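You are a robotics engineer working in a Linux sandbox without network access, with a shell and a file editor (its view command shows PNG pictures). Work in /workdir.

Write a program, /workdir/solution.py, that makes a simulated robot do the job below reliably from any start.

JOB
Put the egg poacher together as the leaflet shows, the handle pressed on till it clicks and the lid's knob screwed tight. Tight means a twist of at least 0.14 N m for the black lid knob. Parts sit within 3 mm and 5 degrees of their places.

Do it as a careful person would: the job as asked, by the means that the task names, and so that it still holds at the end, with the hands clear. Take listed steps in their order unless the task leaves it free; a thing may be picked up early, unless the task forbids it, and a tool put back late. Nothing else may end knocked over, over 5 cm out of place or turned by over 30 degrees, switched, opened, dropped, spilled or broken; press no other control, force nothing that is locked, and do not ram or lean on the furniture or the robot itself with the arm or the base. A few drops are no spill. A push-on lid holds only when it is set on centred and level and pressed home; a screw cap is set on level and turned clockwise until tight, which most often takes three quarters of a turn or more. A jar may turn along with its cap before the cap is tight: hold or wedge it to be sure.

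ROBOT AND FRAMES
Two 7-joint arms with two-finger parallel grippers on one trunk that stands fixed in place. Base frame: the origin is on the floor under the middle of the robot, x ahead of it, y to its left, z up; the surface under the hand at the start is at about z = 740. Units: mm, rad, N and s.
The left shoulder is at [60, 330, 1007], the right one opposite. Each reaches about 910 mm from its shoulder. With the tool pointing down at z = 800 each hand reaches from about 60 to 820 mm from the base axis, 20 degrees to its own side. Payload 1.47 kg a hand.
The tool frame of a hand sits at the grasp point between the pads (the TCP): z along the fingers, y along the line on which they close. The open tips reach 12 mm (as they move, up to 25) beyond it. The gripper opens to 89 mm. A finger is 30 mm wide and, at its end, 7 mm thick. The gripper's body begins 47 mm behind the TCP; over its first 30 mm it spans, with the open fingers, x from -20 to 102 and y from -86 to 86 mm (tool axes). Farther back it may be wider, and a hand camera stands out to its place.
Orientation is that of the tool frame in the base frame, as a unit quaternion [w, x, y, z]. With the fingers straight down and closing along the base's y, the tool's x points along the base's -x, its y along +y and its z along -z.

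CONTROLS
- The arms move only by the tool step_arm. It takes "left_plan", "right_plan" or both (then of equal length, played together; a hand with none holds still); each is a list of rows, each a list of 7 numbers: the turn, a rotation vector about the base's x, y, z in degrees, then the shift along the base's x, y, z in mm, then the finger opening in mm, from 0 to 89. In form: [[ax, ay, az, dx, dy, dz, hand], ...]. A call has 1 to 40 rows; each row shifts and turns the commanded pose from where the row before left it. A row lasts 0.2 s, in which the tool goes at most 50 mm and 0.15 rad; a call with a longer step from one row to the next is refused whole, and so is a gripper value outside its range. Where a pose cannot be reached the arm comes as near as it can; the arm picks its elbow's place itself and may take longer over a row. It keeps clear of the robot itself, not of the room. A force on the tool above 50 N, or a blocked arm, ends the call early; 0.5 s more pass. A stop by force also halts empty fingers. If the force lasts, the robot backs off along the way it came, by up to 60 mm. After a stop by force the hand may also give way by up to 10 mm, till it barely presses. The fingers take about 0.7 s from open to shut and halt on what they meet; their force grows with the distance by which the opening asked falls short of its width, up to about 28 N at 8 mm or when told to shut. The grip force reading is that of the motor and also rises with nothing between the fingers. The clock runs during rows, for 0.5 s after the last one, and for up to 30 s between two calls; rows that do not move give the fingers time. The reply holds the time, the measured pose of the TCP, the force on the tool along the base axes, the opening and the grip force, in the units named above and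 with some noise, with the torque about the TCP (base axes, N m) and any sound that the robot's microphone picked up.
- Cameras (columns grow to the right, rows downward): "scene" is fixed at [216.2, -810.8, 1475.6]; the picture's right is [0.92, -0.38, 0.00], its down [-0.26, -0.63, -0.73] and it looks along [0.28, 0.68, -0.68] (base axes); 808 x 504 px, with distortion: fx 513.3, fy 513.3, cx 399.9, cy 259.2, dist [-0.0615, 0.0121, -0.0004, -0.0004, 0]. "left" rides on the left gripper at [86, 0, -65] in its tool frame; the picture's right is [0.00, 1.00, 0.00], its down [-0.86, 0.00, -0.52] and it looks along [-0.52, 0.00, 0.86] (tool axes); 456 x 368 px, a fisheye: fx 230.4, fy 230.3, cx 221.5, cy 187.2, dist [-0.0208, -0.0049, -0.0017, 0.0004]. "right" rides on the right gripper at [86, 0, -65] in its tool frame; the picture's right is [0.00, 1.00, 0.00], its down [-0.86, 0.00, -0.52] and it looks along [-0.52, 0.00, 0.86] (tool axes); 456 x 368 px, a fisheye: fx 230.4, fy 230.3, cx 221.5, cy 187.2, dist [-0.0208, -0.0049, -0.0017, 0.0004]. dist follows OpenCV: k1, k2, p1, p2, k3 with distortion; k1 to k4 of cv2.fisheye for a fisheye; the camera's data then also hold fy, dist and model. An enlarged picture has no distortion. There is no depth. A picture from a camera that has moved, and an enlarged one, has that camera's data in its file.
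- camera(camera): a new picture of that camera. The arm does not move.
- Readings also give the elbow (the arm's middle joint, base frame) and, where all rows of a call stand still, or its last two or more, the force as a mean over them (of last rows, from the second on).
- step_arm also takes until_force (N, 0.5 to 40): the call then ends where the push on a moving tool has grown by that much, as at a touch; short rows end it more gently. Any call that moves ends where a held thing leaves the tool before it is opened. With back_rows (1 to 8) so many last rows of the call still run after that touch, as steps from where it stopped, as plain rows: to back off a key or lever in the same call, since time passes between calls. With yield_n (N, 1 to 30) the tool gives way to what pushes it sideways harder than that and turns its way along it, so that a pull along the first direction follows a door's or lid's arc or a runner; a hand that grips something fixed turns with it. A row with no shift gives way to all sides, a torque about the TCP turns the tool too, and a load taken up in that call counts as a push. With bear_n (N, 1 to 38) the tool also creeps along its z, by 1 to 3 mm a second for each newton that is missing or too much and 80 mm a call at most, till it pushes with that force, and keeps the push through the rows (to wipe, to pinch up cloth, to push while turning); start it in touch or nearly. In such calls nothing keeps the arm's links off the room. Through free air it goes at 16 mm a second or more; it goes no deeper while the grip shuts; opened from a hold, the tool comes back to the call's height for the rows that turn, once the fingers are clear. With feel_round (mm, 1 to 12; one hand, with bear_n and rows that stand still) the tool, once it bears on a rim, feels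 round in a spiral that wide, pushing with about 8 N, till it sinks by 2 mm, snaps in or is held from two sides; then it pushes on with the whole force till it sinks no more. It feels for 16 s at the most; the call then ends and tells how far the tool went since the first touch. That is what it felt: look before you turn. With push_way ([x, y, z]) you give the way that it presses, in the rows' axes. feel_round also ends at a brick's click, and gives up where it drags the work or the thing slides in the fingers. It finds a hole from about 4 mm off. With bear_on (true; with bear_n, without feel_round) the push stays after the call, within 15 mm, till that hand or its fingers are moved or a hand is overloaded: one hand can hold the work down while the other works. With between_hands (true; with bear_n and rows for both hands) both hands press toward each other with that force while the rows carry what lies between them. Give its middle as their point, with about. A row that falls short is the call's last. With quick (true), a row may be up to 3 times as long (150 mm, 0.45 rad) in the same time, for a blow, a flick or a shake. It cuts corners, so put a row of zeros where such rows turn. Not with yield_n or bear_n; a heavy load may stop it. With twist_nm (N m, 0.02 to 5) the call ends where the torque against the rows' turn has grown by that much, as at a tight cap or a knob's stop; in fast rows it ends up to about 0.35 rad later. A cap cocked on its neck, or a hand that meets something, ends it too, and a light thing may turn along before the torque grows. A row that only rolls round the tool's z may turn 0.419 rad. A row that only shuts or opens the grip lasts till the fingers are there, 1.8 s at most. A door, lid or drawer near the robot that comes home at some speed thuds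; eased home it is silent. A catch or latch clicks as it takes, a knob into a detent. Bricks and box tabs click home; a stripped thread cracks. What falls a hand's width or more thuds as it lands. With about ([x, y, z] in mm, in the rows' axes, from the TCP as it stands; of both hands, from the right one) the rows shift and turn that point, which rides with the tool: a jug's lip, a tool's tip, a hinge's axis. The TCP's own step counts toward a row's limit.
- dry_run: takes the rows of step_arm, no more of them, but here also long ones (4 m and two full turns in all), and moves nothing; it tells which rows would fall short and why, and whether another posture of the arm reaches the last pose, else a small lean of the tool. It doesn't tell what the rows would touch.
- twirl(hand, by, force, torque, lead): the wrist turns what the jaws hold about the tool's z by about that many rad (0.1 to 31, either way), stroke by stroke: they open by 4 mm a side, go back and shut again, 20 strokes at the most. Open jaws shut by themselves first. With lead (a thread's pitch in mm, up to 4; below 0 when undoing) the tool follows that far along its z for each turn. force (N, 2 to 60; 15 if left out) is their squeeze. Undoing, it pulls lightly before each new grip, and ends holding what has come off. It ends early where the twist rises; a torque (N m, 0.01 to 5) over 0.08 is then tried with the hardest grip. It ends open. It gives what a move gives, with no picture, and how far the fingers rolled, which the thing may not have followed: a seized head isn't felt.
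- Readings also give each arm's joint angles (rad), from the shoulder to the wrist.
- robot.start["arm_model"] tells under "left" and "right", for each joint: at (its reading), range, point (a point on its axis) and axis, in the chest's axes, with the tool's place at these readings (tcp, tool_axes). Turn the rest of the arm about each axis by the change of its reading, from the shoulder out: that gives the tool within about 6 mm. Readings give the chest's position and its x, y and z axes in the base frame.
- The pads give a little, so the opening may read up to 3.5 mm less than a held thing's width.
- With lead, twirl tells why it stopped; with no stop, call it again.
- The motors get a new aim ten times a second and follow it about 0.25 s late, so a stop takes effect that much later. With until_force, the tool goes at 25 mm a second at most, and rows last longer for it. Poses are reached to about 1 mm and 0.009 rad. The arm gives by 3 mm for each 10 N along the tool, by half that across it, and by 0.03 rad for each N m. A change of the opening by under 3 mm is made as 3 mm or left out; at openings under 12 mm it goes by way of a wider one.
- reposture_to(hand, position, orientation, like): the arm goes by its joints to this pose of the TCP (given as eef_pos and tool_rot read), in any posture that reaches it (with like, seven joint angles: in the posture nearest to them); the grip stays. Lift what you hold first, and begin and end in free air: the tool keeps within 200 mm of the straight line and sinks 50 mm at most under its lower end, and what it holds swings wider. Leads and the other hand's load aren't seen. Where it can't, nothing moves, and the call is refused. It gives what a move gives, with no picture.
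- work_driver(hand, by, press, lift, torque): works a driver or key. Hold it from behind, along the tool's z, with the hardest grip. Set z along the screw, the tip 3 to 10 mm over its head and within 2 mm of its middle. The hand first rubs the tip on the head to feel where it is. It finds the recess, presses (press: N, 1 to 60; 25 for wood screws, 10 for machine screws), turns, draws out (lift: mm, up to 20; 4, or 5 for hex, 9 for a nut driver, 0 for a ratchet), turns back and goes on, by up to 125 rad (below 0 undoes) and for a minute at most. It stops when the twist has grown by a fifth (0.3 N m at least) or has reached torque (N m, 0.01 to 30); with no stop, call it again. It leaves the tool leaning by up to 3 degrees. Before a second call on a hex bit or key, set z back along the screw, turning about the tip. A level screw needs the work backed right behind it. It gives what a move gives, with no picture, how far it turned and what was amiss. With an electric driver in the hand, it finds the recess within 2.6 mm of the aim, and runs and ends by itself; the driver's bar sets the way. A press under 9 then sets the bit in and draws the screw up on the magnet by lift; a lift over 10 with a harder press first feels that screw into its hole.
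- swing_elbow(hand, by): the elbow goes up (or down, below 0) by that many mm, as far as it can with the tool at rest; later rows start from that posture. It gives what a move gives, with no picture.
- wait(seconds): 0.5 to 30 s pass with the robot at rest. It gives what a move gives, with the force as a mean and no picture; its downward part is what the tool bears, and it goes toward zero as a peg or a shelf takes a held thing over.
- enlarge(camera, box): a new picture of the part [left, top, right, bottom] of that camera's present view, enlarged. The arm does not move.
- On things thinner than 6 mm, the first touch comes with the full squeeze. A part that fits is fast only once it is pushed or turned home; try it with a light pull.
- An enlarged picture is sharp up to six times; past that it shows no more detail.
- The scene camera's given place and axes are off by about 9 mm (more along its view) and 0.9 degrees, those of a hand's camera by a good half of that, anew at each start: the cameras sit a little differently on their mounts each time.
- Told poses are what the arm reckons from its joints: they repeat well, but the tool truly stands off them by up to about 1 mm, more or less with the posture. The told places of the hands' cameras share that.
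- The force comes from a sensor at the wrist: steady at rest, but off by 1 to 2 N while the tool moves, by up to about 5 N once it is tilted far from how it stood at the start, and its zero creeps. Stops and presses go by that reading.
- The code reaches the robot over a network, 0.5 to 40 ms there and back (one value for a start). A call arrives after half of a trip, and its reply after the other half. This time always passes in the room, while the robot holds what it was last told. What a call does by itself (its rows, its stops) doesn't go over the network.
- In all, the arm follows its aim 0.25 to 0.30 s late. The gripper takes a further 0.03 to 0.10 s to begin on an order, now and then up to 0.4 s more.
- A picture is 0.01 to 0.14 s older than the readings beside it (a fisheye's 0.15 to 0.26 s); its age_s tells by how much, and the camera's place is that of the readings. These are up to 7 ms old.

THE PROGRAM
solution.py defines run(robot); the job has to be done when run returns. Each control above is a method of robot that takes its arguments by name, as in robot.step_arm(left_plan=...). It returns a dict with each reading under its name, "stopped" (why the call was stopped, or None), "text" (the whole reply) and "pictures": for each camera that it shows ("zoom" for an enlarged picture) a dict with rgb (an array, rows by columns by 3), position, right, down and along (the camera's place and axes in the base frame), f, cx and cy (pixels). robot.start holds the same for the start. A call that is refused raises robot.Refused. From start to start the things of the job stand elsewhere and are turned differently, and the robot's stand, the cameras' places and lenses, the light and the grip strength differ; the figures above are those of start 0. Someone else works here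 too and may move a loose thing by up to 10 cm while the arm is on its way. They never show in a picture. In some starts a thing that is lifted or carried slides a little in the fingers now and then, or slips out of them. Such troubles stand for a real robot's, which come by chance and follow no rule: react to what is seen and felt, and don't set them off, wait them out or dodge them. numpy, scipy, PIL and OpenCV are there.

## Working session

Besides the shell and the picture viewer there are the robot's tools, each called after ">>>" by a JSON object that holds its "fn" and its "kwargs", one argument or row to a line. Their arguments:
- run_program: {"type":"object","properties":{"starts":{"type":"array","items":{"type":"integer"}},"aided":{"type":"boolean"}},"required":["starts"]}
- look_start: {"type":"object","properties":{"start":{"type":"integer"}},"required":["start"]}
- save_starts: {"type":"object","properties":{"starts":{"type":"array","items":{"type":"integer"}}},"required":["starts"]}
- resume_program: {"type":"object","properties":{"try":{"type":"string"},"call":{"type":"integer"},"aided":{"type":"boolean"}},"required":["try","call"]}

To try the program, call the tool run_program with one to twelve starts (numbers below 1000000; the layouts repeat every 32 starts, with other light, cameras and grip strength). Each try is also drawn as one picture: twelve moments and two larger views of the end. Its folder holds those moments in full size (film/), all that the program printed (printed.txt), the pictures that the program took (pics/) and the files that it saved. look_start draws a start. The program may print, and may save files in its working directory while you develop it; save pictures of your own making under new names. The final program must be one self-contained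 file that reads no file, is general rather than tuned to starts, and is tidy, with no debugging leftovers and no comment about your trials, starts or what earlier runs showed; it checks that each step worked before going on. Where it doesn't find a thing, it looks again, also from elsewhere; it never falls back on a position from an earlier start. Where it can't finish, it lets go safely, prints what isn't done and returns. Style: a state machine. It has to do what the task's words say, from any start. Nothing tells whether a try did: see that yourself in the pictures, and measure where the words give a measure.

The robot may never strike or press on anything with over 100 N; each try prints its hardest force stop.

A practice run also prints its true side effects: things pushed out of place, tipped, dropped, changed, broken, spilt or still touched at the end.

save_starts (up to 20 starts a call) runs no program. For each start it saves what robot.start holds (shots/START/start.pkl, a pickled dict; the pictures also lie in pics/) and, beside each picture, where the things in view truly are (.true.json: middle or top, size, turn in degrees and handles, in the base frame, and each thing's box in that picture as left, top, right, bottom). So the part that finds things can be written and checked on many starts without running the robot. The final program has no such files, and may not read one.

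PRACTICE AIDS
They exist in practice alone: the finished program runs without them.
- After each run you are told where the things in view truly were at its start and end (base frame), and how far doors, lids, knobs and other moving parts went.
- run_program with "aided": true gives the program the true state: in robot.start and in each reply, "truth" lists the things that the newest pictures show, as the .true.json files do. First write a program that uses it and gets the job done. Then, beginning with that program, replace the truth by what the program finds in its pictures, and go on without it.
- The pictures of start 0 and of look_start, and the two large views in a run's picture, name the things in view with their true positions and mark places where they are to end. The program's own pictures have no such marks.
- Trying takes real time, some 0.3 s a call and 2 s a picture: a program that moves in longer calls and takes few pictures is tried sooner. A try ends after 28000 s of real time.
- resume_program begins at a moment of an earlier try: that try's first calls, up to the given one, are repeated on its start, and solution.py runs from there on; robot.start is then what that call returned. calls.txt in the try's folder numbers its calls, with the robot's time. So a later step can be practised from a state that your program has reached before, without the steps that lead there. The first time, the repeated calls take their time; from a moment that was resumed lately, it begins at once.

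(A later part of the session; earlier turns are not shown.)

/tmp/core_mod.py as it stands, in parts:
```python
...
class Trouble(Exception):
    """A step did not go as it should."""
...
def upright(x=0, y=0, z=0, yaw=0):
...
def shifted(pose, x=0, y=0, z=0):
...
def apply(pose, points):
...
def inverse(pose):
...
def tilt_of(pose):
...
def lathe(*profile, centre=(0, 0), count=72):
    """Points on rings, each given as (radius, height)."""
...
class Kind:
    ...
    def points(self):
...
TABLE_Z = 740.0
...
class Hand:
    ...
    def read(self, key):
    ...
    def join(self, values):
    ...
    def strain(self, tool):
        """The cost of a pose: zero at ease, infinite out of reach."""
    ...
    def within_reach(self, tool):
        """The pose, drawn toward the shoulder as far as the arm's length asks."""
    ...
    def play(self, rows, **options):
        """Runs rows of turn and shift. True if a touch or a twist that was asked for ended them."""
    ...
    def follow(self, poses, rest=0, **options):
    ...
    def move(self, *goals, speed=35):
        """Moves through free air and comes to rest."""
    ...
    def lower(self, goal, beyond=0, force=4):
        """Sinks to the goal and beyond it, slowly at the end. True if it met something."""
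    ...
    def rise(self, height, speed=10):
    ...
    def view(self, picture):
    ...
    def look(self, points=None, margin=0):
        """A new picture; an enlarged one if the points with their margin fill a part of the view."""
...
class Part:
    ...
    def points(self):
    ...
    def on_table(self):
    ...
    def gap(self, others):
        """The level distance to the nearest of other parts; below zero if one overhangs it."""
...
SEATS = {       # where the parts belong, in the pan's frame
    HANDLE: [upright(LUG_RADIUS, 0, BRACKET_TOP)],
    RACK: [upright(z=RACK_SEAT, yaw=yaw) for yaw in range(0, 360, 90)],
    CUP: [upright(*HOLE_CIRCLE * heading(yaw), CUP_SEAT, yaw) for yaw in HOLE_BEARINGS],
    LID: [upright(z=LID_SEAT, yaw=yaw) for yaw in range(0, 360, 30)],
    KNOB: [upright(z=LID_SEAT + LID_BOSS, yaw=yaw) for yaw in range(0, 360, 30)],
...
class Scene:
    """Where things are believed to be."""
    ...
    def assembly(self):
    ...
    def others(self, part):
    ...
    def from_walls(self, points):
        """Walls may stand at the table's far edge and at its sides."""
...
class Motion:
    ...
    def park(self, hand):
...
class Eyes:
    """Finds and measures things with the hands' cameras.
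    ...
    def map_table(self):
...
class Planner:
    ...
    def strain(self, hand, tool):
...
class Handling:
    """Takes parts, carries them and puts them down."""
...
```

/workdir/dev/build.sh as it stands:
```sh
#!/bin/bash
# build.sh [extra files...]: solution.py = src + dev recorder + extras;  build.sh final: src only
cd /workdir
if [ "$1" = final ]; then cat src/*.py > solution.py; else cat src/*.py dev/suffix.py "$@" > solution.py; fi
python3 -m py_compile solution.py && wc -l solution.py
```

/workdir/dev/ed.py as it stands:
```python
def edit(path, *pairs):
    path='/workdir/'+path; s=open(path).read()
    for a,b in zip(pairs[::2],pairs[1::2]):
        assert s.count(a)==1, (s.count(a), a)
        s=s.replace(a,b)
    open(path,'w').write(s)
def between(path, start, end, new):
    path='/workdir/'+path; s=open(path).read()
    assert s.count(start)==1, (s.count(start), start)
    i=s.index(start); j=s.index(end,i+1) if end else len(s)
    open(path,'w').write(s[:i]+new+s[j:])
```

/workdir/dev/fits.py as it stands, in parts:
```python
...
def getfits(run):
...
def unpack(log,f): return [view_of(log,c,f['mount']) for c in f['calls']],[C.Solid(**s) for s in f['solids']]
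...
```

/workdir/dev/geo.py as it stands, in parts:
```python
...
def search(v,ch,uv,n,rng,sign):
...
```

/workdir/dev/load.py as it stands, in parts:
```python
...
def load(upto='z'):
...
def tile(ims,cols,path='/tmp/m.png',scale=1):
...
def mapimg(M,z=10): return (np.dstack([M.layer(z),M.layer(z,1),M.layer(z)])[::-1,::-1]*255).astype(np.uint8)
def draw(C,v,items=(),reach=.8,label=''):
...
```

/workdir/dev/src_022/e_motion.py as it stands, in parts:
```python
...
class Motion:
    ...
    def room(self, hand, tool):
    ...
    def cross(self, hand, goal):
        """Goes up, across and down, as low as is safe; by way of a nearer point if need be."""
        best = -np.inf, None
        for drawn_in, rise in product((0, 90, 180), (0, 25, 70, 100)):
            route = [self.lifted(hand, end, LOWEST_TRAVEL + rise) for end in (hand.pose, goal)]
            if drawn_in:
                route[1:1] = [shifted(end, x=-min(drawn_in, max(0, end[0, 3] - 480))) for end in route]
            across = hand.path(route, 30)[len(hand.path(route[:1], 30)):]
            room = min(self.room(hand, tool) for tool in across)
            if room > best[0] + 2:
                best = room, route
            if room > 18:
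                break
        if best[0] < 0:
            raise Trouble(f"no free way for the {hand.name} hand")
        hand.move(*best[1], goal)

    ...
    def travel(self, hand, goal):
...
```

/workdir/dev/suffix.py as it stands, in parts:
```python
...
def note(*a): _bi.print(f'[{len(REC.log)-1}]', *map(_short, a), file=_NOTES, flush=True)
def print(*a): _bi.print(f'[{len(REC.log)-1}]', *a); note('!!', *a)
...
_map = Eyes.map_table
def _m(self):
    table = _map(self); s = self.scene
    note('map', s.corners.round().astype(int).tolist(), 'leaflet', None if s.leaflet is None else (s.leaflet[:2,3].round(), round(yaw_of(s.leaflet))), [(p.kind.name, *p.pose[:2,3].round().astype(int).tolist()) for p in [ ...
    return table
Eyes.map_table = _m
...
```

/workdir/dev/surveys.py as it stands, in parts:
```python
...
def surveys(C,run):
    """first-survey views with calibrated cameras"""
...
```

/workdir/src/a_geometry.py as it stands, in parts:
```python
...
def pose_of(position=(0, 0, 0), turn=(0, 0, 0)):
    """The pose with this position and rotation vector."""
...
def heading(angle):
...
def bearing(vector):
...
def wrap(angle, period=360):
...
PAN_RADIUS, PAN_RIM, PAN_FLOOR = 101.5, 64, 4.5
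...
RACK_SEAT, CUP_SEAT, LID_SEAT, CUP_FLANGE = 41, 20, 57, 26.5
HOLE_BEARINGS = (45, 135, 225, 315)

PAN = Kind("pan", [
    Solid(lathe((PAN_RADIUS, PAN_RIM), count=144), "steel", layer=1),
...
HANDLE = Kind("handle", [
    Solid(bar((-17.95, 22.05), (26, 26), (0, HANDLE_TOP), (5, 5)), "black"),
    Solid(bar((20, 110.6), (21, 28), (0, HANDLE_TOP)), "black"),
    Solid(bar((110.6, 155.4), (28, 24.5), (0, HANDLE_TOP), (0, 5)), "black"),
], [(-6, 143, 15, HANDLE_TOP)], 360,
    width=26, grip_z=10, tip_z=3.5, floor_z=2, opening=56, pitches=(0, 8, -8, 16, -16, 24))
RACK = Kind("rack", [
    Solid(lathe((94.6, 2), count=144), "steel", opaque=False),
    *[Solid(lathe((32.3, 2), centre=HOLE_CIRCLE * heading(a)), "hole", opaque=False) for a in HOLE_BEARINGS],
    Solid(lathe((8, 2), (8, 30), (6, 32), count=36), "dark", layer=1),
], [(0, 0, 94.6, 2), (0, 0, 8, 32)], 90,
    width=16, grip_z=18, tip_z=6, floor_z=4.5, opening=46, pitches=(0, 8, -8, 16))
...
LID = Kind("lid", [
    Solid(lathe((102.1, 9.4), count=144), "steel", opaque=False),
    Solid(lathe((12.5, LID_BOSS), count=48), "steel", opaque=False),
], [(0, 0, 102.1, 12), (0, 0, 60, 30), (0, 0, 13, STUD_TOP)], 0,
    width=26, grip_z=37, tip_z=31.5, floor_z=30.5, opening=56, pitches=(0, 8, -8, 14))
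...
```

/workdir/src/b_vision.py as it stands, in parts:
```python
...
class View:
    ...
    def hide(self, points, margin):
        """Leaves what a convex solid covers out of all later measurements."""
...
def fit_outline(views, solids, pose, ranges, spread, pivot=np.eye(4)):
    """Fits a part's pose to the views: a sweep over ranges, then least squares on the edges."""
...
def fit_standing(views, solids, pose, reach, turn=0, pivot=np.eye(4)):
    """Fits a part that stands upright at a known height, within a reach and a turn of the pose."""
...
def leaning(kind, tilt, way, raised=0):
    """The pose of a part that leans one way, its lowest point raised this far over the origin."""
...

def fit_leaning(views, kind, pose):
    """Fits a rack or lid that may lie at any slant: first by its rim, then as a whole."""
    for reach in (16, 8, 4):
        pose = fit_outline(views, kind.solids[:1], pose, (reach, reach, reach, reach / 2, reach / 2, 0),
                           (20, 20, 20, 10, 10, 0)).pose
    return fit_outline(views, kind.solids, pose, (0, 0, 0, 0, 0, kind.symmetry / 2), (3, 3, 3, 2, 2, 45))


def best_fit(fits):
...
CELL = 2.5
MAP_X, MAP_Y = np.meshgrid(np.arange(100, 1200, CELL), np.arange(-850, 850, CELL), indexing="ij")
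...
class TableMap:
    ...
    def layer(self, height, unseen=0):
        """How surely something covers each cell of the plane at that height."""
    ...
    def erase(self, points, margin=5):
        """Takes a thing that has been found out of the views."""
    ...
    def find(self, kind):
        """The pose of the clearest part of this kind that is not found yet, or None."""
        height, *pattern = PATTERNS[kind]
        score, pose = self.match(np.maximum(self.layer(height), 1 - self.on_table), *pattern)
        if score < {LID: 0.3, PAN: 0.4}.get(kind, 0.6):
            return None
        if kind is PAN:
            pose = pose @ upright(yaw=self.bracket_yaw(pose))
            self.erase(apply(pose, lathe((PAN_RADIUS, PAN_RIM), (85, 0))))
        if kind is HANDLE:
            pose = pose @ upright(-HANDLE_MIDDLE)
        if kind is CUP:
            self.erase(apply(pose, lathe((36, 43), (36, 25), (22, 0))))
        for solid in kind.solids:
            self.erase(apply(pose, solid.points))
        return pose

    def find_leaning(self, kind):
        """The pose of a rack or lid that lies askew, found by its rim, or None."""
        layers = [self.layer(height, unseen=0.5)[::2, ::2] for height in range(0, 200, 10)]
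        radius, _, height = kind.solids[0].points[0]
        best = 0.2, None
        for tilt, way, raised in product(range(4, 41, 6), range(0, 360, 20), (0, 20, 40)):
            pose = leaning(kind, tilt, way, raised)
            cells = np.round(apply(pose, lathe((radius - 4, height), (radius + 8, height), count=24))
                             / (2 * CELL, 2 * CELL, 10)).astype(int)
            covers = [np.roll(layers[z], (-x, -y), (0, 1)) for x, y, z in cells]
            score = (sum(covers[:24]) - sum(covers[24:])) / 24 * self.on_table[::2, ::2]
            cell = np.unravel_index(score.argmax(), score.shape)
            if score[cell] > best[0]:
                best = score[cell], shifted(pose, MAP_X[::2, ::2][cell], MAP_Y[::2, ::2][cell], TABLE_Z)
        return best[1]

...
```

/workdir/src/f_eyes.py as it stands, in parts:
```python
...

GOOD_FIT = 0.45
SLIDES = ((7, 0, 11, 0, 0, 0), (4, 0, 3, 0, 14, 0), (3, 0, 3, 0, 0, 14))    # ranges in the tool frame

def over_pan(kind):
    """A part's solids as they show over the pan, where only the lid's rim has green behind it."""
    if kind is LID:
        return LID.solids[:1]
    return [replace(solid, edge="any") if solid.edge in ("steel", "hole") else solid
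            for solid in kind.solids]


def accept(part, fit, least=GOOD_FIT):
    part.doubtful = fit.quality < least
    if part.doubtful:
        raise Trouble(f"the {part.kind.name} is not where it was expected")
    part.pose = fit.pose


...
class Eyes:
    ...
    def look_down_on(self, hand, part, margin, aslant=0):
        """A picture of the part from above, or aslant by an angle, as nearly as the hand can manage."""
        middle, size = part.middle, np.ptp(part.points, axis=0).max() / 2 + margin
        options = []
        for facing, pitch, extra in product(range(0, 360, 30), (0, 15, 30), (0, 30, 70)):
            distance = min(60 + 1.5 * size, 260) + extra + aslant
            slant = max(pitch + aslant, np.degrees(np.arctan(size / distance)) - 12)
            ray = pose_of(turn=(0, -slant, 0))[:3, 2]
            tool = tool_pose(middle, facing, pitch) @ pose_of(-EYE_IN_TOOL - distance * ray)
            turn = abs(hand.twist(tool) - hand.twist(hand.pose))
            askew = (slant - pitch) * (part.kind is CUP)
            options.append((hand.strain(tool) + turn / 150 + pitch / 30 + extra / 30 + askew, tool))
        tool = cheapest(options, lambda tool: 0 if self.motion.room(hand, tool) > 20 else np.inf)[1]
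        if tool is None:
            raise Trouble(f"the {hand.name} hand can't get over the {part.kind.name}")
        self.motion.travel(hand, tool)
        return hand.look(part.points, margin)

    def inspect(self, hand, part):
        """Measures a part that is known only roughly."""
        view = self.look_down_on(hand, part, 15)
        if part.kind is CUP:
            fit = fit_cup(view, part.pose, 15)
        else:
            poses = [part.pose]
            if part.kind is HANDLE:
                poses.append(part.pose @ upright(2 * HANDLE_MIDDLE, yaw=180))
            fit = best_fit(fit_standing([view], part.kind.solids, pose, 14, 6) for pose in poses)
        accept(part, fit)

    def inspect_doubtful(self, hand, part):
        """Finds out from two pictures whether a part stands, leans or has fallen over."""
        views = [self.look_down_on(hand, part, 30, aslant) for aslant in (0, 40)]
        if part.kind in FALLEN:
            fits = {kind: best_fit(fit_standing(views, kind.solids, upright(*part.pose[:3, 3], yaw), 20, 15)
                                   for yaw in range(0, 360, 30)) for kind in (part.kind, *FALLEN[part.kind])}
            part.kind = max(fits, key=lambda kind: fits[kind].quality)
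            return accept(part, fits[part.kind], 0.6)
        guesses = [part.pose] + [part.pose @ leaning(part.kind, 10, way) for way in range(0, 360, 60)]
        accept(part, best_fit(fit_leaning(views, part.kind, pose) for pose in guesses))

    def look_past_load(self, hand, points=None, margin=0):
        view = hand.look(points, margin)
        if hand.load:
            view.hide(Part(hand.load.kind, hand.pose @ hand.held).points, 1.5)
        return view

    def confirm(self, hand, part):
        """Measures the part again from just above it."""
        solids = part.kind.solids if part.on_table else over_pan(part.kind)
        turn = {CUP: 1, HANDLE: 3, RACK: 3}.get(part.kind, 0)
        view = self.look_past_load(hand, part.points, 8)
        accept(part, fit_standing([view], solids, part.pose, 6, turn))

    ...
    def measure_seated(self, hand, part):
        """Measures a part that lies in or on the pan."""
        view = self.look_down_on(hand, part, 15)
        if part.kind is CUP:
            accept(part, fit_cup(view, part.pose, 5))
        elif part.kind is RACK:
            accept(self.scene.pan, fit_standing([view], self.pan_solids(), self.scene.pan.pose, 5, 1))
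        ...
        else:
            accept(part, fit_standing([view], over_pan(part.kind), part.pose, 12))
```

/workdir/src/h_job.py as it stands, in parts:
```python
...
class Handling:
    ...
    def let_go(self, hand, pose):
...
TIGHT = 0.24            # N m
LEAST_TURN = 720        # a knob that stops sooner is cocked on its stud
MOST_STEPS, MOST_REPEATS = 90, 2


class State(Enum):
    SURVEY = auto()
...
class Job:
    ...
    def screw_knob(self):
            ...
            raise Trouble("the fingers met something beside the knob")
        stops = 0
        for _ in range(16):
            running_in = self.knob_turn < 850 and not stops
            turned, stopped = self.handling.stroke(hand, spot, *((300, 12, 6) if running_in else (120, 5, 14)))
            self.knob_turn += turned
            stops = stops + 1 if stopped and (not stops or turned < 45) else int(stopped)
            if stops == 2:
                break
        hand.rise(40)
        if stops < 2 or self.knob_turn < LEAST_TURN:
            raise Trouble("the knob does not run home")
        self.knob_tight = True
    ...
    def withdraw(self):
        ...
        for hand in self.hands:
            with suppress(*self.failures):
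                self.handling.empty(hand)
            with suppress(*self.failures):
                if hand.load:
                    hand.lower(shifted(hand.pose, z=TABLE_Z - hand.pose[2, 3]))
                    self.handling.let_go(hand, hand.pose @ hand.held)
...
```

```bash
cd /workdir/dev; cat surveys.py tmp_t.py; sed -n '/TEST DROP lid/,$p' ../runs/024_start0/notes.txt | cut -c1-220 | head -24; sed -n '/TEST DROP rack/,$p' ../runs/024_start5/notes.txt | cut -c1-260 | head -14;  sed -n '/TEST DROP rack/,$p' ../runs/024_start6/notes.txt | cut -c1-260 | head -14; grep -h inspect_doubtful ../runs/02[34]*/notes.txt | cut -c1-200
```

```text
from load import *
import re,glob,sys
from layouts import things
def surveys(C,run):
    """first-survey views with calibrated cameras"""
    log=readlog(run); txt=open(f'/workdir/runs/{run}/notes.txt').read()
    cams={h:C.Camera() for h in('left','right')}
    vs=views(C,log,cams); M=re.findall(r'calibrated on \w+ ([\d.]+) \[(.*?)\] \[(.*?)\]',txt); M=[m for m in M if float(m[0])>=.25]
    mounts={h:C.pose_of(np.array(m[1].split(),float),np.array(m[2].split(),float)) for h,m in zip(('right','left'),M)}
    ends=sorted({int(a) for a in re.findall(r'\[(\d+)\] map',txt)}); out=[]
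    for e in ends:
        g=[v for v in vs if v.call<=e and v.call>0][-8:]
        if all(v.fisheye is not None for v in g) and g[-1].call==e: out.append(g)
    return out,cams,mounts
if __name__=='__main__':
    C=load(); ims=[]; raw=[]
    for run in sys.argv[1:]:
        S,cams,mounts=surveys(C,run)
        for h in cams: cams[h].mount=mounts[h]
        M=C.TableMap(S[0]); ims.append(mapimg(M)[60:430,40:640]); raw.append(cv2.resize(S[0][5].rgb[::-1,::-1,::-1],None,fx=1,fy=1)); raw.append(S[0][4].rgb[::-1,::-1,::-1])
    out=[]
    for i,m in enumerate(ims): out+=[m,raw[2*i],raw[2*i+1]]
    tile(out,3)
from fits import *
log,F=getfits('021_start41')
ims=[]
for i in (20,24):
    f=F[i]; (v,),solids=unpack(log,f)
    e=C.Edges(v,solids,f['pose'],2.5); off,found=e.peaks()
    print(np.round(off[e.solid==0],1), np.round(e.strength.max(1)[e.solid==0],1))
    im=v.rgb[::-1,::-1,::-1]; ims.append(cv2.resize(im[100:368,20:200],None,fx=3,fy=3,interpolation=cv2.INTER_CUBIC))
    g=np.clip(128+8*v.channels['green'][::-1,::-1],0,255).astype(np.uint8); ims.append(cv2.resize(np.dstack([g]*3)[100:368,20:200],None,fx=3,fy=3,interpolation=cv2.INTER_CUBIC))
tile(ims[:2],2)
[463] !! SEAT_LID: TEST DROP lid 0
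[463] == RECOVER
[465] == SURVEY
[488] map [[1036, -698], [187, -694], [193, 634], [1042, 630]] leaflet (array([805., -58.]), 0) [('pan', 600, -32), ('knob', 640, -412)]
[490]   fit#76 measure_pan pan q 0.96 n 302 moved [ 1.7 -1.   0. ] [0. 0. 0.] err [ 0.4 -0.3  0. ] yaw 0.0
[492]   fit#77 measure_seated lid q 0.34 n 140 moved [2. 1. 0.] [ 0.  0. -0.] err [  52.4 -134.3   20.7] tilt 24/0
[492] leaning lid (array([600., -35., 758.]), 4, 'err [  48.6 -132.8  -18.6] tilt 24/4')
[492] == STAND_UP
[496]   fit#78 inspect_doubtful lid q 0.60 n 436 moved [-0.2  0.9  1.1] [-0.3  0.  -6.9] err [  49.6 -133.5   17.9] tilt 24/0
[496] lid relay 0.1 left f135 p0 a0 s0 -> [400.  90.] yaw 180
[501]   fit#79 confirm lid q 0.89 n 118 moved [-1.2 -2.3 -0. ] [0. 0. 0.] err [  50.3 -131.    17.9] tilt 24/0
[504] !! STAND_UP: the fingers did not get hold of the lid
[504] == RECOVER
[505] == SURVEY
[528] map [[1036, -696], [187, -692], [193, 625], [1042, 621]] leaflet (array([805., -58.]), 0) [('pan', 600, -32), ('knob', 640, -412)]
[530]   fit#80 measure_pan pan q 0.96 n 301 moved [ 2.  -1.2  0. ] [0.  0.  0.1] err [ 0.5 -0.7  0. ] yaw 0.1
[532]   fit#81 measure_seated lid q 0.34 n 140 moved [1.2 1.5 0. ] [0. 0. 0.] err [  52.3 -133.8   20.7] tilt 24/0
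[532] leaning lid (array([600., -20., 759.]), 16, 'err [  46.3 -125.4  -18.2] tilt 24/16')
[532] == STAND_UP
[536]   fit#82 inspect_doubtful lid q 0.58 n 436 moved [-0.3  0.1  0.5] [-0.1 -0.1  4.4] err [  49.5 -133.6   17.5] tilt 24/0
[536] lid relay 0.0 right f195 p0 a0 s0 -> [400.  90.] yaw -150
[539]   fit#83 confirm lid q 0.89 n 114 moved [-0.1  0.4  0. ] [-0. -0.  0.] err [  49.2 -133.9   17.5] tilt 24/0
[542] !! STAND_UP: the fingers did not get hold of the lid
[542] == RECOVER
[120] !! SEAT_RACK: TEST DROP rack 0
[120] == RECOVER
[122] == SURVEY
[147] map [[190, -680], [190, 620], [1040, 620], [1040, -680]] leaflet (array([808.,  -5.]), 0) [('pan', 590, -32), ('lid', 560, 225), ('cup', 735, 310), ('cup', 325, 278), ('cup', 732, 185), ('cup', 762, 452), ('knob', 732, -320)]
[149]   fit#11 measure_pan pan q 0.72 n 301 moved [-0.5  0.9  0. ] [ 0.   0.  -0.5] err [-0.2 -0.1  0. ] yaw 0.5
[151]   fit#12 measure_seated pan q 0.58 n 218 moved [ 0.1 -0.3  0. ] [ 0.   0.  -0.3] err [-0.4 -0.4  0. ] yaw 0.2
[151]   fit#13 measure_seated rack q 0.07 n 549 moved [ 0.4 -0.7  0. ] [  0.    0.  -45.2] err [  5.   62.7 -25. ] yaw -2.7 tilt 1/0
[151] leaning rack (array([575., 215., 764.]), 16, 'err [ -6.6 307.2 -42.5] yaw -39.0 tilt 1/16')
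[151] == STAND_UP
[158]   fit#14 inspect_doubtful rack q 0.22 n 1077 moved [0.1 0.3 0.1] [-0.4  0.1  0.4] err [-21.8 319.5 -40.2] yaw -38.6 tilt 1/1
[158] !! STAND_UP: the rack is not where it was expected
[158] == RECOVER
[159] == SURVEY
[183] map [[1037, -701], [187, -698], [191, 622], [1041, 619]] leaflet (array([805.,   0.]), 2) [('pan', 592, -32), ('lid', 560, 225), ('cup', 735, 308), ('cup', 732, 182), ('cup', 762, 455), ('cup', 325, 278), ('knob', 732, -320)]
[125] !! SEAT_RACK: TEST DROP rack 0
[125] == RECOVER
[127] == SURVEY
[150] map [[1035, -682], [186, -678], [192, 623], [1041, 619]] leaflet (array([832., -28.]), 0) [('pan', 580, -30), ('lid', 495, 222), ('cup', 622, 408), ('cup', 672, 295), ('cup', 700, 180), ('cup', 800, 390), ('knob', 700, -255)]
[152]   fit#11 measure_pan pan q 0.86 n 277 moved [ 2.4 -0.2  0. ] [ 0.   0.  -0.1] err [ 1.4 -1.   0. ] yaw -0.1
[154]   fit#12 measure_seated pan q 0.86 n 220 moved [ 0.2 -0.4  0. ] [ 0.  0. -0.] err [ 1.2 -1.5  0. ] yaw -0.1
[154]   fit#13 measure_seated rack q 0.18 n 549 moved [-2.7 -0.5  0. ] [ 0.   0.  19.8] err [ 33.2  40.7 -23. ] yaw 30.7
[154] leaning rack (array([500., 215., 765.]), 4, 'err [-45.8 284.9 -39.4] yaw -22.0 tilt 0/4')
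[154] == STAND_UP
[160]   fit#14 inspect_doubtful rack q 0.14 n 1366 moved [0.2 0.2 0.1] [ 0.3  0.2 -5.1] err [-41.1 293.8 -41.5] yaw 3.4 tilt 0/9
[160] !! STAND_UP: the rack is not where it was expected
[160] == RECOVER
[161] == SURVEY
[184] map [[1037, -683], [187, -680], [191, 621], [1041, 619]] leaflet (array([830., -28.]), 0) [('pan', 582, -32), ('lid', 495, 222), ('cup', 700, 180), ('cup', 672, 295), ('cup', 625, 408), ('cup', 802, 392), ('knob', 700, -255)]
[156]   fit#14 inspect_doubtful rack q 0.82 n 1369 moved [-0.1 -0.1 -0.3] [ -0.   -0.3 -10.6] err [-0.8 -0.1  1.4] yaw 0.5 tilt 24/24
[323]   fit#36 inspect_doubtful cup q 0.67 n 579 moved [-0.1  0.   0. ] [  0.    0.  -11.5] err [0.5 1.3 0.6] yaw -0.5
[331]   fit#39 inspect_doubtful cup q 0.68 n 579 moved [-0.3  0.5  0. ] [  0.    0.  -11.3] err [0.8 1.4 0.6] yaw -0.3
[496]   fit#78 inspect_doubtful lid q 0.60 n 436 moved [-0.2  0.9  1.1] [-0.3  0.  -6.9] err [  49.6 -133.5   17.9] tilt 24/0
[536]   fit#82 inspect_doubtful lid q 0.58 n 436 moved [-0.3  0.1  0.5] [-0.1 -0.1  4.4] err [  49.5 -133.6   17.5] tilt 24/0
[578]   fit#86 inspect_doubtful lid q 0.57 n 392 moved [0.2 0.7 1.2] [-0.6  0.4 19.6] err [  49.2 -134.    17.7] tilt 24/0
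[173]   fit#18 inspect_doubtful rack q 0.94 n 1376 moved [ 0.2  0.2 -0.9] [-0.   0.7 16.2] err [0.5 0.  0.8] yaw 2.2 tilt 21/20
[177]   fit#18 inspect_doubtful rack q 0.81 n 1366 moved [-0.  -0.3 -0.5] [ 0.2 -0.5 36.1] err [-0.5  1.   0.8] yaw -0.1 tilt 24/23
[158]   fit#14 inspect_doubtful rack q 0.22 n 1077 moved [0.1 0.3 0.1] [-0.4  0.1  0.4] err [-21.8 319.5 -40.2] yaw -38.6 tilt 1/1
[194]   fit#18 inspect_doubtful rack q 0.20 n 1163 moved [ 0.1  0.3 -0.1] [-0.2  0.1  1.8] err [-21.2 321.1 -39.7] yaw -16.4 tilt 1/1
[230]   fit#22 inspect_doubtful rack q 0.18 n 1222 moved [ 0.1  0.  -0. ] [0.  0.1 0.1] err [-21.4 321.8 -39.9] yaw -18.0 tilt 1/1
[160]   fit#14 inspect_doubtful rack q 0.14 n 1366 moved [0.2 0.2 0.1] [ 0.3  0.2 -5.1] err [-41.1 293.8 -41.5] yaw 3.4 tilt 0/9
[196]   fit#18 inspect_doubtful rack q 0.15 n 1361 moved [ 0.1  0.1 -0.2] [0.1 0.1 1.1] err [-48.5 290.5 -41.1] yaw 29.6 tilt 0/3
[231]   fit#22 inspect_doubtful rack q 0.15 n 1367 moved [-0.3  0.1  0.4] [ 0.3 -0.   7.4] err [-48.6 292.7 -39.8] yaw 5.2 tilt 0/4
[176]   fit#14 inspect_doubtful rack q 0.95 n 1376 moved [-0.1  0.1 -0.6] [-0.6 -0.2  4.1] err [ 0.7 -0.2 -0.3] yaw 0.1 tilt 20/20
```

```bash
cd /workdir/dev; python3 - <<'EOF'
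from ed import *
edit('src/b_vision.py','self.layer(height, unseen=0.5)[::2, ::2]','self.layer(height)[::2, ::2]')
EOF
cat > t_lean.py <<'EOF'
from surveys import *
import time
C=load(); np.set_printoptions(precision=0,suppress=True,linewidth=200)
cases=[('024_start0','lid'),('024_start5','rack'),('024_start6','rack'),('024_start0','rack'),('024_start1','rack'),('024_start3','rack'),('024_start7','rack')]
for run,kn in cases:
    S,cams,mounts=surveys(C,run)
    for h in cams: cams[h].mount=mounts[h]; cams[h].calibrated=True
    txt=open(f'/workdir/runs/{run}/notes.txt').read()
    at=int(re.search(r'\[(\d+)\] !! \w+: TEST DROP '+kn,txt)[1])
    g=next(s for s in S if s[0].call>at)
    kind={'lid':C.LID,'rack':C.RACK}[kn]
    sc=C.Scene(); sc.seated=[C.Part(C.HANDLE,C.SEATS[C.HANDLE][0])]
    if kn=='lid': sc.seated+=[C.Part(C.RACK,C.SEATS[C.RACK][0])]+[C.Part(C.CUP,s) for s in C.SEATS[C.CUP]]
    E=C.Eyes(sc,[],None); E.wide_views=g; t=time.time(); M=E.map_table(); p=M.find_leaning(kind)
    T=[t for v in g for t in v.truth if (kn=='rack' and 'rack' in t['name']) or (kn=='lid' and 'lid' in t['name'] and 'knob' not in t['name'])][0]
    print(run,kn,[q.kind.name for q in sc.loose if q.kind is kind],'true',np.array(T['centre']),T['tilt'],'found',None if p is None else (C.apply(p,[0,0,16 if kn=='rack' else 26.7]),round(C.tilt_of(p))),round(time.time()-t,1))
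EOF
python3 t_lean.py
```

```text
024_start0 lid [] true [550.  99. 803.] 24 found (array([ 955., -687.,  804.]), 4) 5.8
024_start5 rack [] true [585. -95. 822.] 1 found (array([591., -93., 810.]), 10) 6.9
024_start6 rack [] true [546. -71. 820.] 0 found (array([547., -68., 810.]), 10) 6.9
024_start0 rack [] true [ 574. -191.  793.] 24 found (array([ 574., -186.,  788.]), 22) 6.9
024_start1 rack [] true [ 551. -215.  788.] 21 found (array([ 554., -216.,  788.]), 22) 7.2
024_start3 rack [] true [ 495. -193.  793.] 24 found (array([ 492., -185.,  788.]), 22) 7.3
024_start7 rack [] true [ 498. -255.  788.] 20 found (array([ 497., -255.,  788.]), 22) 7.2
```

```bash
cd /workdir/dev; cat > tmp_e.py <<'EOF'
from surveys import *
C=load(); np.set_printoptions(precision=0,suppress=True,linewidth=200)
run,kn='024_start0','lid'
S,cams,mounts=surveys(C,run)
for h in cams: cams[h].mount=mounts[h]; cams[h].calibrated=True
g=next(s for s in S if s[0].call>463)
sc=C.Scene(); sc.seated=[C.Part(C.HANDLE,C.SEATS[C.HANDLE][0])]
E=C.Eyes(sc,[],None); E.wide_views=g; M=E.map_table()
ims=[mapimg(M,z)[60:430,40:640] for z in (10,50,90)]+[g[2].rgb[::-1,::-1,::-1],g[0].rgb[::-1,::-1,::-1],g[3].rgb[::-1,::-1,::-1]]
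tile(ims,3)
EOF
python3 tmp_e.py
```

```text
(no output)
```

View /tmp/m.png

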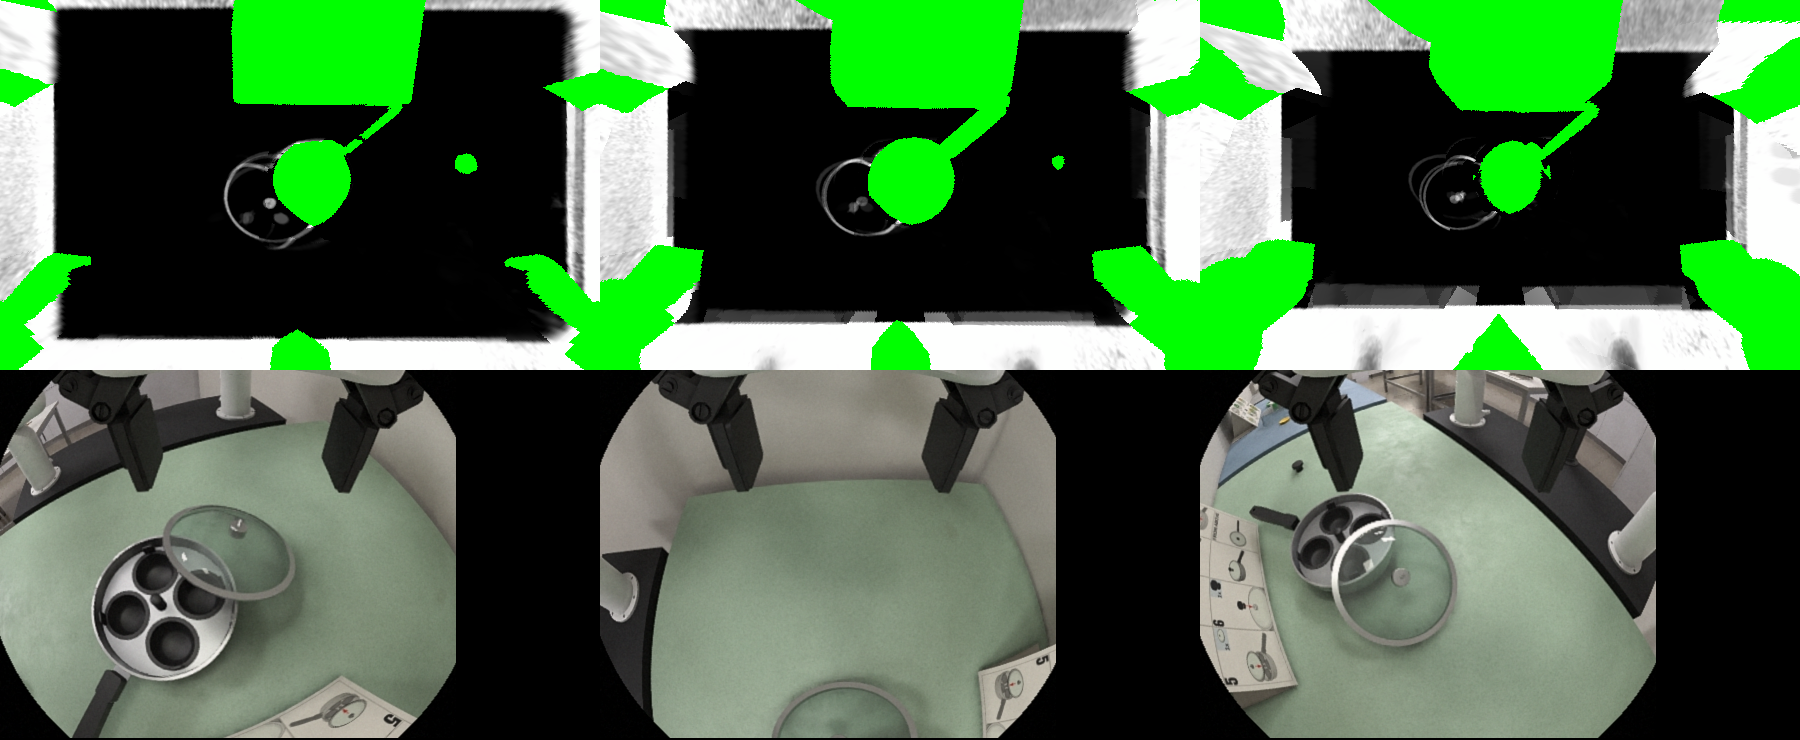

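```bash
cd /workdir/dev; python3 - <<'EOF'
from ed import *
between('src/b_vision.py','    def find_leaning(self, kind):','    def bracket_yaw','''    def find_leaning(self, kind):
        """The pose of a rack or lid that lies askew or on top of something, found by its rim, or None."""
        layers = [self.layer(height)[::2, ::2] for height in range(0, 220, 10)]
        far_from_edges = cv2.erode(self.on_table[::2, ::2], np.ones((61, 61), np.uint8))
        radius, _, height = kind.solids[0].points[0]
        rings = lathe((radius - 4, height), (radius + 8, height), count=24)
        best = 0.15, None
        for tilt, way, raised in product(range(1, 41, 6), range(0, 360, 20), (0, 20, 40, 60)):
            pose = leaning(kind, tilt, way, raised)
            cells = np.round(apply(pose, rings) / (2 * CELL, 2 * CELL, 10)).astype(int)
            covers = [np.roll(layers[z], (-x, -y), (0, 1)) for x, y, z in cells]
            score = (sum(covers[:24]) - sum(covers[24:])) / 24 * far_from_edges
            cell = np.unravel_index(score.argmax(), score.shape)
            if score[cell] > best[0]:
                best = score[cell], shifted(pose, MAP_X[::2, ::2][cell], MAP_Y[::2, ::2][cell], TABLE_Z)
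        return best[1]

''')
EOF
sed -i 's/        return best\[1\]\n//' ../src/b_vision.py; python3 t_lean.py
```

```text
024_start0 lid [] true [550.  99. 803.] 24 found (array([549., 100., 799.]), 25) 6.7
024_start5 rack [] true [585. -95. 822.] 1 found (array([583., -94., 825.]), 7) 8.0
024_start6 rack [] true [546. -71. 820.] 0 found (array([550., -72., 825.]), 7) 7.7
024_start0 rack [] true [ 574. -191.  793.] 24 found (array([ 574., -192.,  793.]), 25) 7.9
024_start1 rack [] true [ 551. -215.  788.] 21 found (array([ 554., -210.,  784.]), 19) 8.5
024_start3 rack [] true [ 495. -193.  793.] 24 found (array([ 492., -191.,  793.]), 25) 8.2
024_start7 rack [] true [ 498. -255.  788.] 20 found (array([ 497., -255.,  784.]), 19) 8.1
```

```bash
cd /workdir/dev; python3 - <<'EOF'
from ed import *
edit('src/a_geometry.py','''HOLE_BEARINGS = (45, 135, 225, 315)
''','''HOLE_BEARINGS = (45, 135, 225, 315)
PAN_HULL = lathe((PAN_RADIUS, PAN_RIM), (85, 0))
''')
edit('src/b_vision.py','self.erase(apply(pose, lathe((PAN_RADIUS, PAN_RIM), (85, 0))))','self.erase(apply(pose, PAN_HULL))',
'''def fit_leaning(views, kind, pose):
    """Fits a rack or lid that may lie at any slant: first by its rim, then as a whole."""
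    for reach in (16, 8, 4):
        pose = fit_outline(views, kind.solids[:1], pose, (reach, reach, reach, reach / 2, reach / 2, 0),
                           (20, 20, 20, 10, 10, 0)).pose
    return fit_outline(views, kind.solids, pose, (0, 0, 0, 0, 0, kind.symmetry / 2), (3, 3, 3, 2, 2, 45))
''','''def on_any_ground(solids):
    """The solids as they show where the green table may not be behind them."""
    return [replace(solid, edge="any") if solid.edge in ("steel", "hole") else solid for solid in solids]


def fit_leaning(views, kind, pose):
    """Fits a rack or lid that may lie at any slant: first by its rim, then as a whole."""
    for reach in (16, 8, 4):
        pose = fit_outline(views, kind.solids[:1], pose, (reach, reach, reach, reach / 2, reach / 2, 0),
                           (20, 20, 20, 10, 10, 0)).pose
    return fit_outline(views, on_any_ground(kind.solids), pose,
                       (0, 0, 0, 0, 0, kind.symmetry / 2), (3, 3, 3, 2, 2, 45))
''')
edit('src/f_eyes.py','GOOD_FIT = 0.45\n','FAIR_FIT, CLEAR_FIT = 0.45, 0.68      # shares of an outline that must be matched\n',
'''    if kind is LID:
        return LID.solids[:1]
    return [replace(solid, edge="any") if solid.edge in ("steel", "hole") else solid
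            for solid in kind.solids]
''','''    return LID.solids[:1] if kind is LID else on_any_ground(kind.solids)
''','least=GOOD_FIT','least=FAIR_FIT',
'''        self.motion.travel(hand, tool)
        return hand.look(part.points, margin)
''','''        self.motion.travel(hand, tool)
        return self.past_pan(hand.look(part.points, margin), part)

    def past_pan(self, view, part):
        """The view without the pan, if that may hide some of a loose part on the table."""
        pan = self.scene.pan
        way = heading(bearing(part.middle - pan.pose[:3, 3]))
        if part in self.scene.loose and part.on_table and (view.eye - pan.pose[:3, 3])[:2] @ way < PAN_RADIUS:
            view.hide(apply(pan.pose, PAN_HULL), 4)
        return view
''',
'''        accept(part, fit)

    def inspect_doubtful''','''        accept(part, fit, FAIR_FIT if part.kind in (RACK, HANDLE) else CLEAR_FIT)

    def inspect_doubtful''',
'''            return accept(part, fits[part.kind], 0.6)
        guesses = [part.pose] + [part.pose @ leaning(part.kind, 10, way) for way in range(0, 360, 60)]
        accept(part, best_fit(fit_leaning(views, part.kind, pose) for pose in guesses))
''','''            fit = fits[part.kind]
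        else:
            guesses = [part.pose] + [part.pose @ leaning(part.kind, 10, way) for way in range(0, 360, 60)]
            fit = best_fit(fit_leaning(views, part.kind, pose) for pose in guesses)
        accept(part, fit, CLEAR_FIT)
''',
'view = self.look_past_load(hand, part.points, 8)','view = self.past_pan(self.look_past_load(hand, part.points, 8), part)',
'''            accept(part, fit_standing([view], over_pan(part.kind), part.pose, 12))''','''            accept(part, fit_standing([view], over_pan(LID), part.pose, 12), CLEAR_FIT)''')
edit('src/e_motion.py','''        if best[0] < 0:
''','''        if best[0] < min(0, self.room(hand, best[1][0]) - 2):
''')
edit('src/h_job.py','''        stops = 0
        for _ in range(16):
            running_in = self.knob_turn < 850 and not stops
            turned, stopped = self.handling.stroke(hand, spot, *((300, 12, 6) if running_in else (120, 5, 14)))
            self.knob_turn += turned
            stops = stops + 1 if stopped and (not stops or turned < 45) else int(stopped)
            if stops == 2:
                break
        hand.rise(40)
        if stops < 2 or self.knob_turn < LEAST_TURN:
''','''        stopped_before = False
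        for _ in range(16):
            stroke = TIGHTENING if stopped_before or self.knob_turn > NEARLY_HOME else RUNNING_IN
            turned, stopped = self.handling.stroke(hand, spot, *stroke)
            self.knob_turn += turned
            stays_tight = stopped_before and stopped and turned < 45
            if stays_tight:
                break
            stopped_before = stopped
        hand.rise(40)
        if not stays_tight or self.knob_turn < LEAST_TURN:
''','''LEAST_TURN = 720        # a knob that stops sooner is cocked on its stud
MOST_STEPS, MOST_REPEATS = 90, 2
''','''LEAST_TURN = 720        # a knob that stops sooner is cocked on its stud
NEARLY_HOME = 850
RUNNING_IN, TIGHTENING = (300, 12, 6), (120, 5, 14)     # turn of a stroke, turn of a row, push
MOST_STEPS, MOST_REPEATS = 120, 2
''','''            with suppress(*self.failures):
                if hand.load:
                    hand.lower(shifted(hand.pose, z=TABLE_Z - hand.pose[2, 3]))
                    self.handling.let_go(hand, hand.pose @ hand.held)
''','''            if hand.load:
                with suppress(*self.failures):
                    hand.lower(shifted(hand.pose, z=TABLE_Z - hand.pose[2, 3]))
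                with suppress(*self.failures):
                    self.handling.let_go(hand, hand.pose @ hand.held)
''')
EOF
cat > tmp_e.py <<'EOF'
from fits import *
import time
np.set_printoptions(precision=1,suppress=True,linewidth=200)
ims=[]
for run,i,kn,guess in [('024_start0',78,'lid',None),('024_start0',14,'rack',0),('024_start1',18,'rack',0),('024_start3',18,'rack',0),('024_start7',14,'rack',0)]:
    log,F=getfits(run); f=F[i]; vs,solids=unpack(log,f); kind={'lid':C.LID,'rack':C.RACK}[kn]
    T=[t for v in vs for t in v.truth or [] if (kn=='rack' and 'rack' in t['name']) or (kn=='lid' and 'lid' in t['name'] and 'knob' not in t['name'])]
    if guess is None:
        best=None
        for way in range(0,360,20):
            p=C.shifted(C.leaning(kind,25,way),0,0,740); c=C.apply(p,[0,0,26.7]); p=C.shifted(p,549-c[0],100-c[1],0)
            if abs(C.wrap(way-112))<11: g=p
    else: g=f['pose']@C.pose_of((5,-4,3),(3,-3,20))
    t=time.time()
    fits=[C.fit_leaning(vs,kind,p) for p in [g]+[g@C.leaning(kind,10,w) for w in range(0,360,60)]]
    fit=C.best_fit(fits)
    print(run,kn,[round(x.quality,2) for x in fits],C.apply(fit.pose,[0,0,16 if kn=='rack' else 26.7]),round(C.tilt_of(fit.pose)),T and (np.array(T[0]['centre']),T[0]['tilt']),round(time.time()-t))
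    ims+=[draw(C,v,[(C.on_any_ground(kind.solids),fit.pose)]) for v in vs]
tile(ims[:4],4)
EOF
python3 tmp_e.py
```

```text
024_start0 lid [0.61, 0.61, 0.35, 0.61, 0.62, 0.62, 0.62] [548.8  98.3 802.9] 23 (array([550.,  99., 803.]), 24) 2
024_start0 rack [1.0, 1.0, 1.0, 0.41, 1.0, 0.99, 0.41] [ 573.4 -191.2  794.3] 25 (array([ 574., -191.,  793.]), 24) 3
024_start1 rack [0.99, 0.99, 0.99, 0.41, 0.99, 0.99, 0.41] [ 551.6 -215.3  789. ] 21 (array([ 551., -215.,  788.]), 21) 3
024_start3 rack [0.99, 0.99, 0.99, 0.4, 0.99, 0.99, 0.4] [ 494.6 -192.2  793.9] 24 (array([ 495., -193.,  793.]), 24) 3
024_start7 rack [1.0, 1.0, 1.0, 0.4, 1.0, 1.0, 0.41] [ 498.7 -255.4  787.8] 20 (array([ 498., -255.,  788.]), 20) 3
```

View /tmp/m.png

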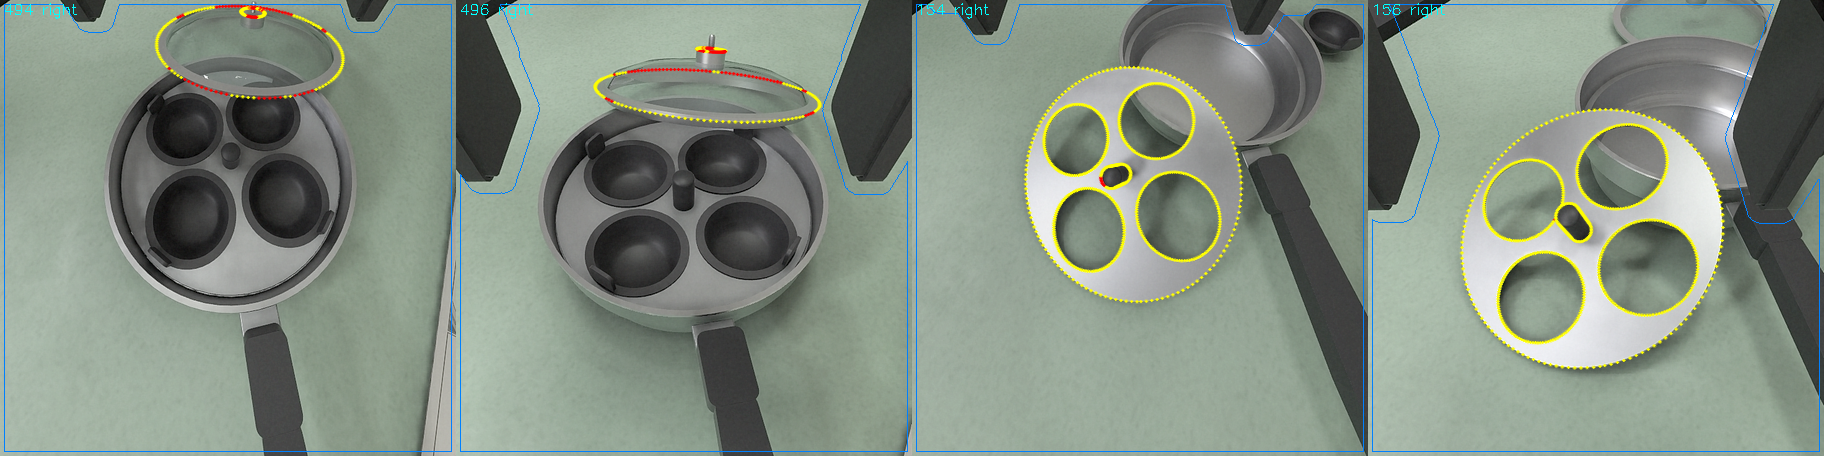

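```bash
cd /workdir/dev; cat > x_drop.py <<'EOF'

# development only: lets parts fall on the way, to practise the recovery
_DROPS = {'rack': 0, 'cup': 2, 'lid': 1, 'knob': 2}; _SALT = 2; _RNG = None
_carry = Handling.carry
def _c(self, hand, goal, height):
    global _RNG
    if _RNG is None: _RNG = np.random.default_rng(int(REC.start['pictures']['scene']['rgb'].sum()) + _SALT)
    kind = hand.load.kind
    if _DROPS.get(kind.name) and _sys._getframe(1).f_code.co_name != 'set_down':
        _DROPS[kind.name] -= 1
        for other in self.motion.hands:
            if other is not hand: self.motion.park(other)
        if kind.name in ('cup', 'knob'):
            for _ in range(300):
                spot = hand.join([_RNG.uniform(430, 700), _RNG.uniform(150, 420) * hand.side, TABLE_Z + _RNG.uniform(110, 150), 0, 0, 0, _RNG.uniform(-120, 120)])
                tipped = spot @ pose_of(turn=(0, _RNG.uniform(45, 85), 0))
                trial = Part(kind, upright(*spot[:2, 3], TABLE_Z))
                if hand.strain(spot) < 1 and hand.strain(tipped) < 2 and self.motion.room(hand, tipped) > 40 and self.scene.from_walls(apply(tipped, [(0, 0, -400)]))[0] > 60 and trial.gap(self.scene.others(hand.load) + self.scene.assembly()) > 40: break
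            self.motion.travel(hand, spot); hand.move(tipped)
            REC.step_arm(**{hand.name + '_plan': [[0, 0, 0, 0, 0, 0, 89.]]}); hand.asked_opening = 89
            hand.follow([hand.pose @ pose_of((0, 0, -30))]); hand.move(shifted(spot, z=20))
        else:
            end = hand.within_reach(shifted(goal, z=max(height, 80 - goal[2, 3] + TABLE_Z)) @ inverse(hand.held))
            start = shifted(hand.pose, z=max(0, end[2, 3] - hand.pose[2, 3]))
            way = end[:3, 3] - start[:3, 3]; far = np.linalg.norm(way)
            hand.move(start)
            k = int(_RNG.uniform(0.2, 0.8) * far / 30); row = [0, 0, 0, *map(float, way / far * 30)]
            REC.step_arm(**{hand.name + '_plan': [row + [float(hand.asked_opening)]] * k + [row + [89.]] * 2}); hand.asked_opening = 89; hand.play([[0] * 6])
        raise Trouble(f'TEST DROP {kind.name} {_DROPS[kind.name]}')
    return _carry(self, hand, goal, height)
Handling.carry = _c
EOF
python3 - <<'EOF'
from ed import *
edit('dev/suffix.py','''    table = _map(self); s = self.scene''','''    table = _map(self); s = self.scene
    T = {t['name'] + str(np.round(t['centre'])): t for _, _, r in REC.log[-40:] if r.get('pictures') for t in r.get('truth') or []}
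    note('tilted', [(t['name'], np.round(t['centre']).tolist(), t['tilt']) for t in T.values() if t.get('tilt', 0) > 3 and 'leaflet' not in t['name']])''')
EOF
./build.sh dev/x_drop.py
```

```text
2070 solution.py
```

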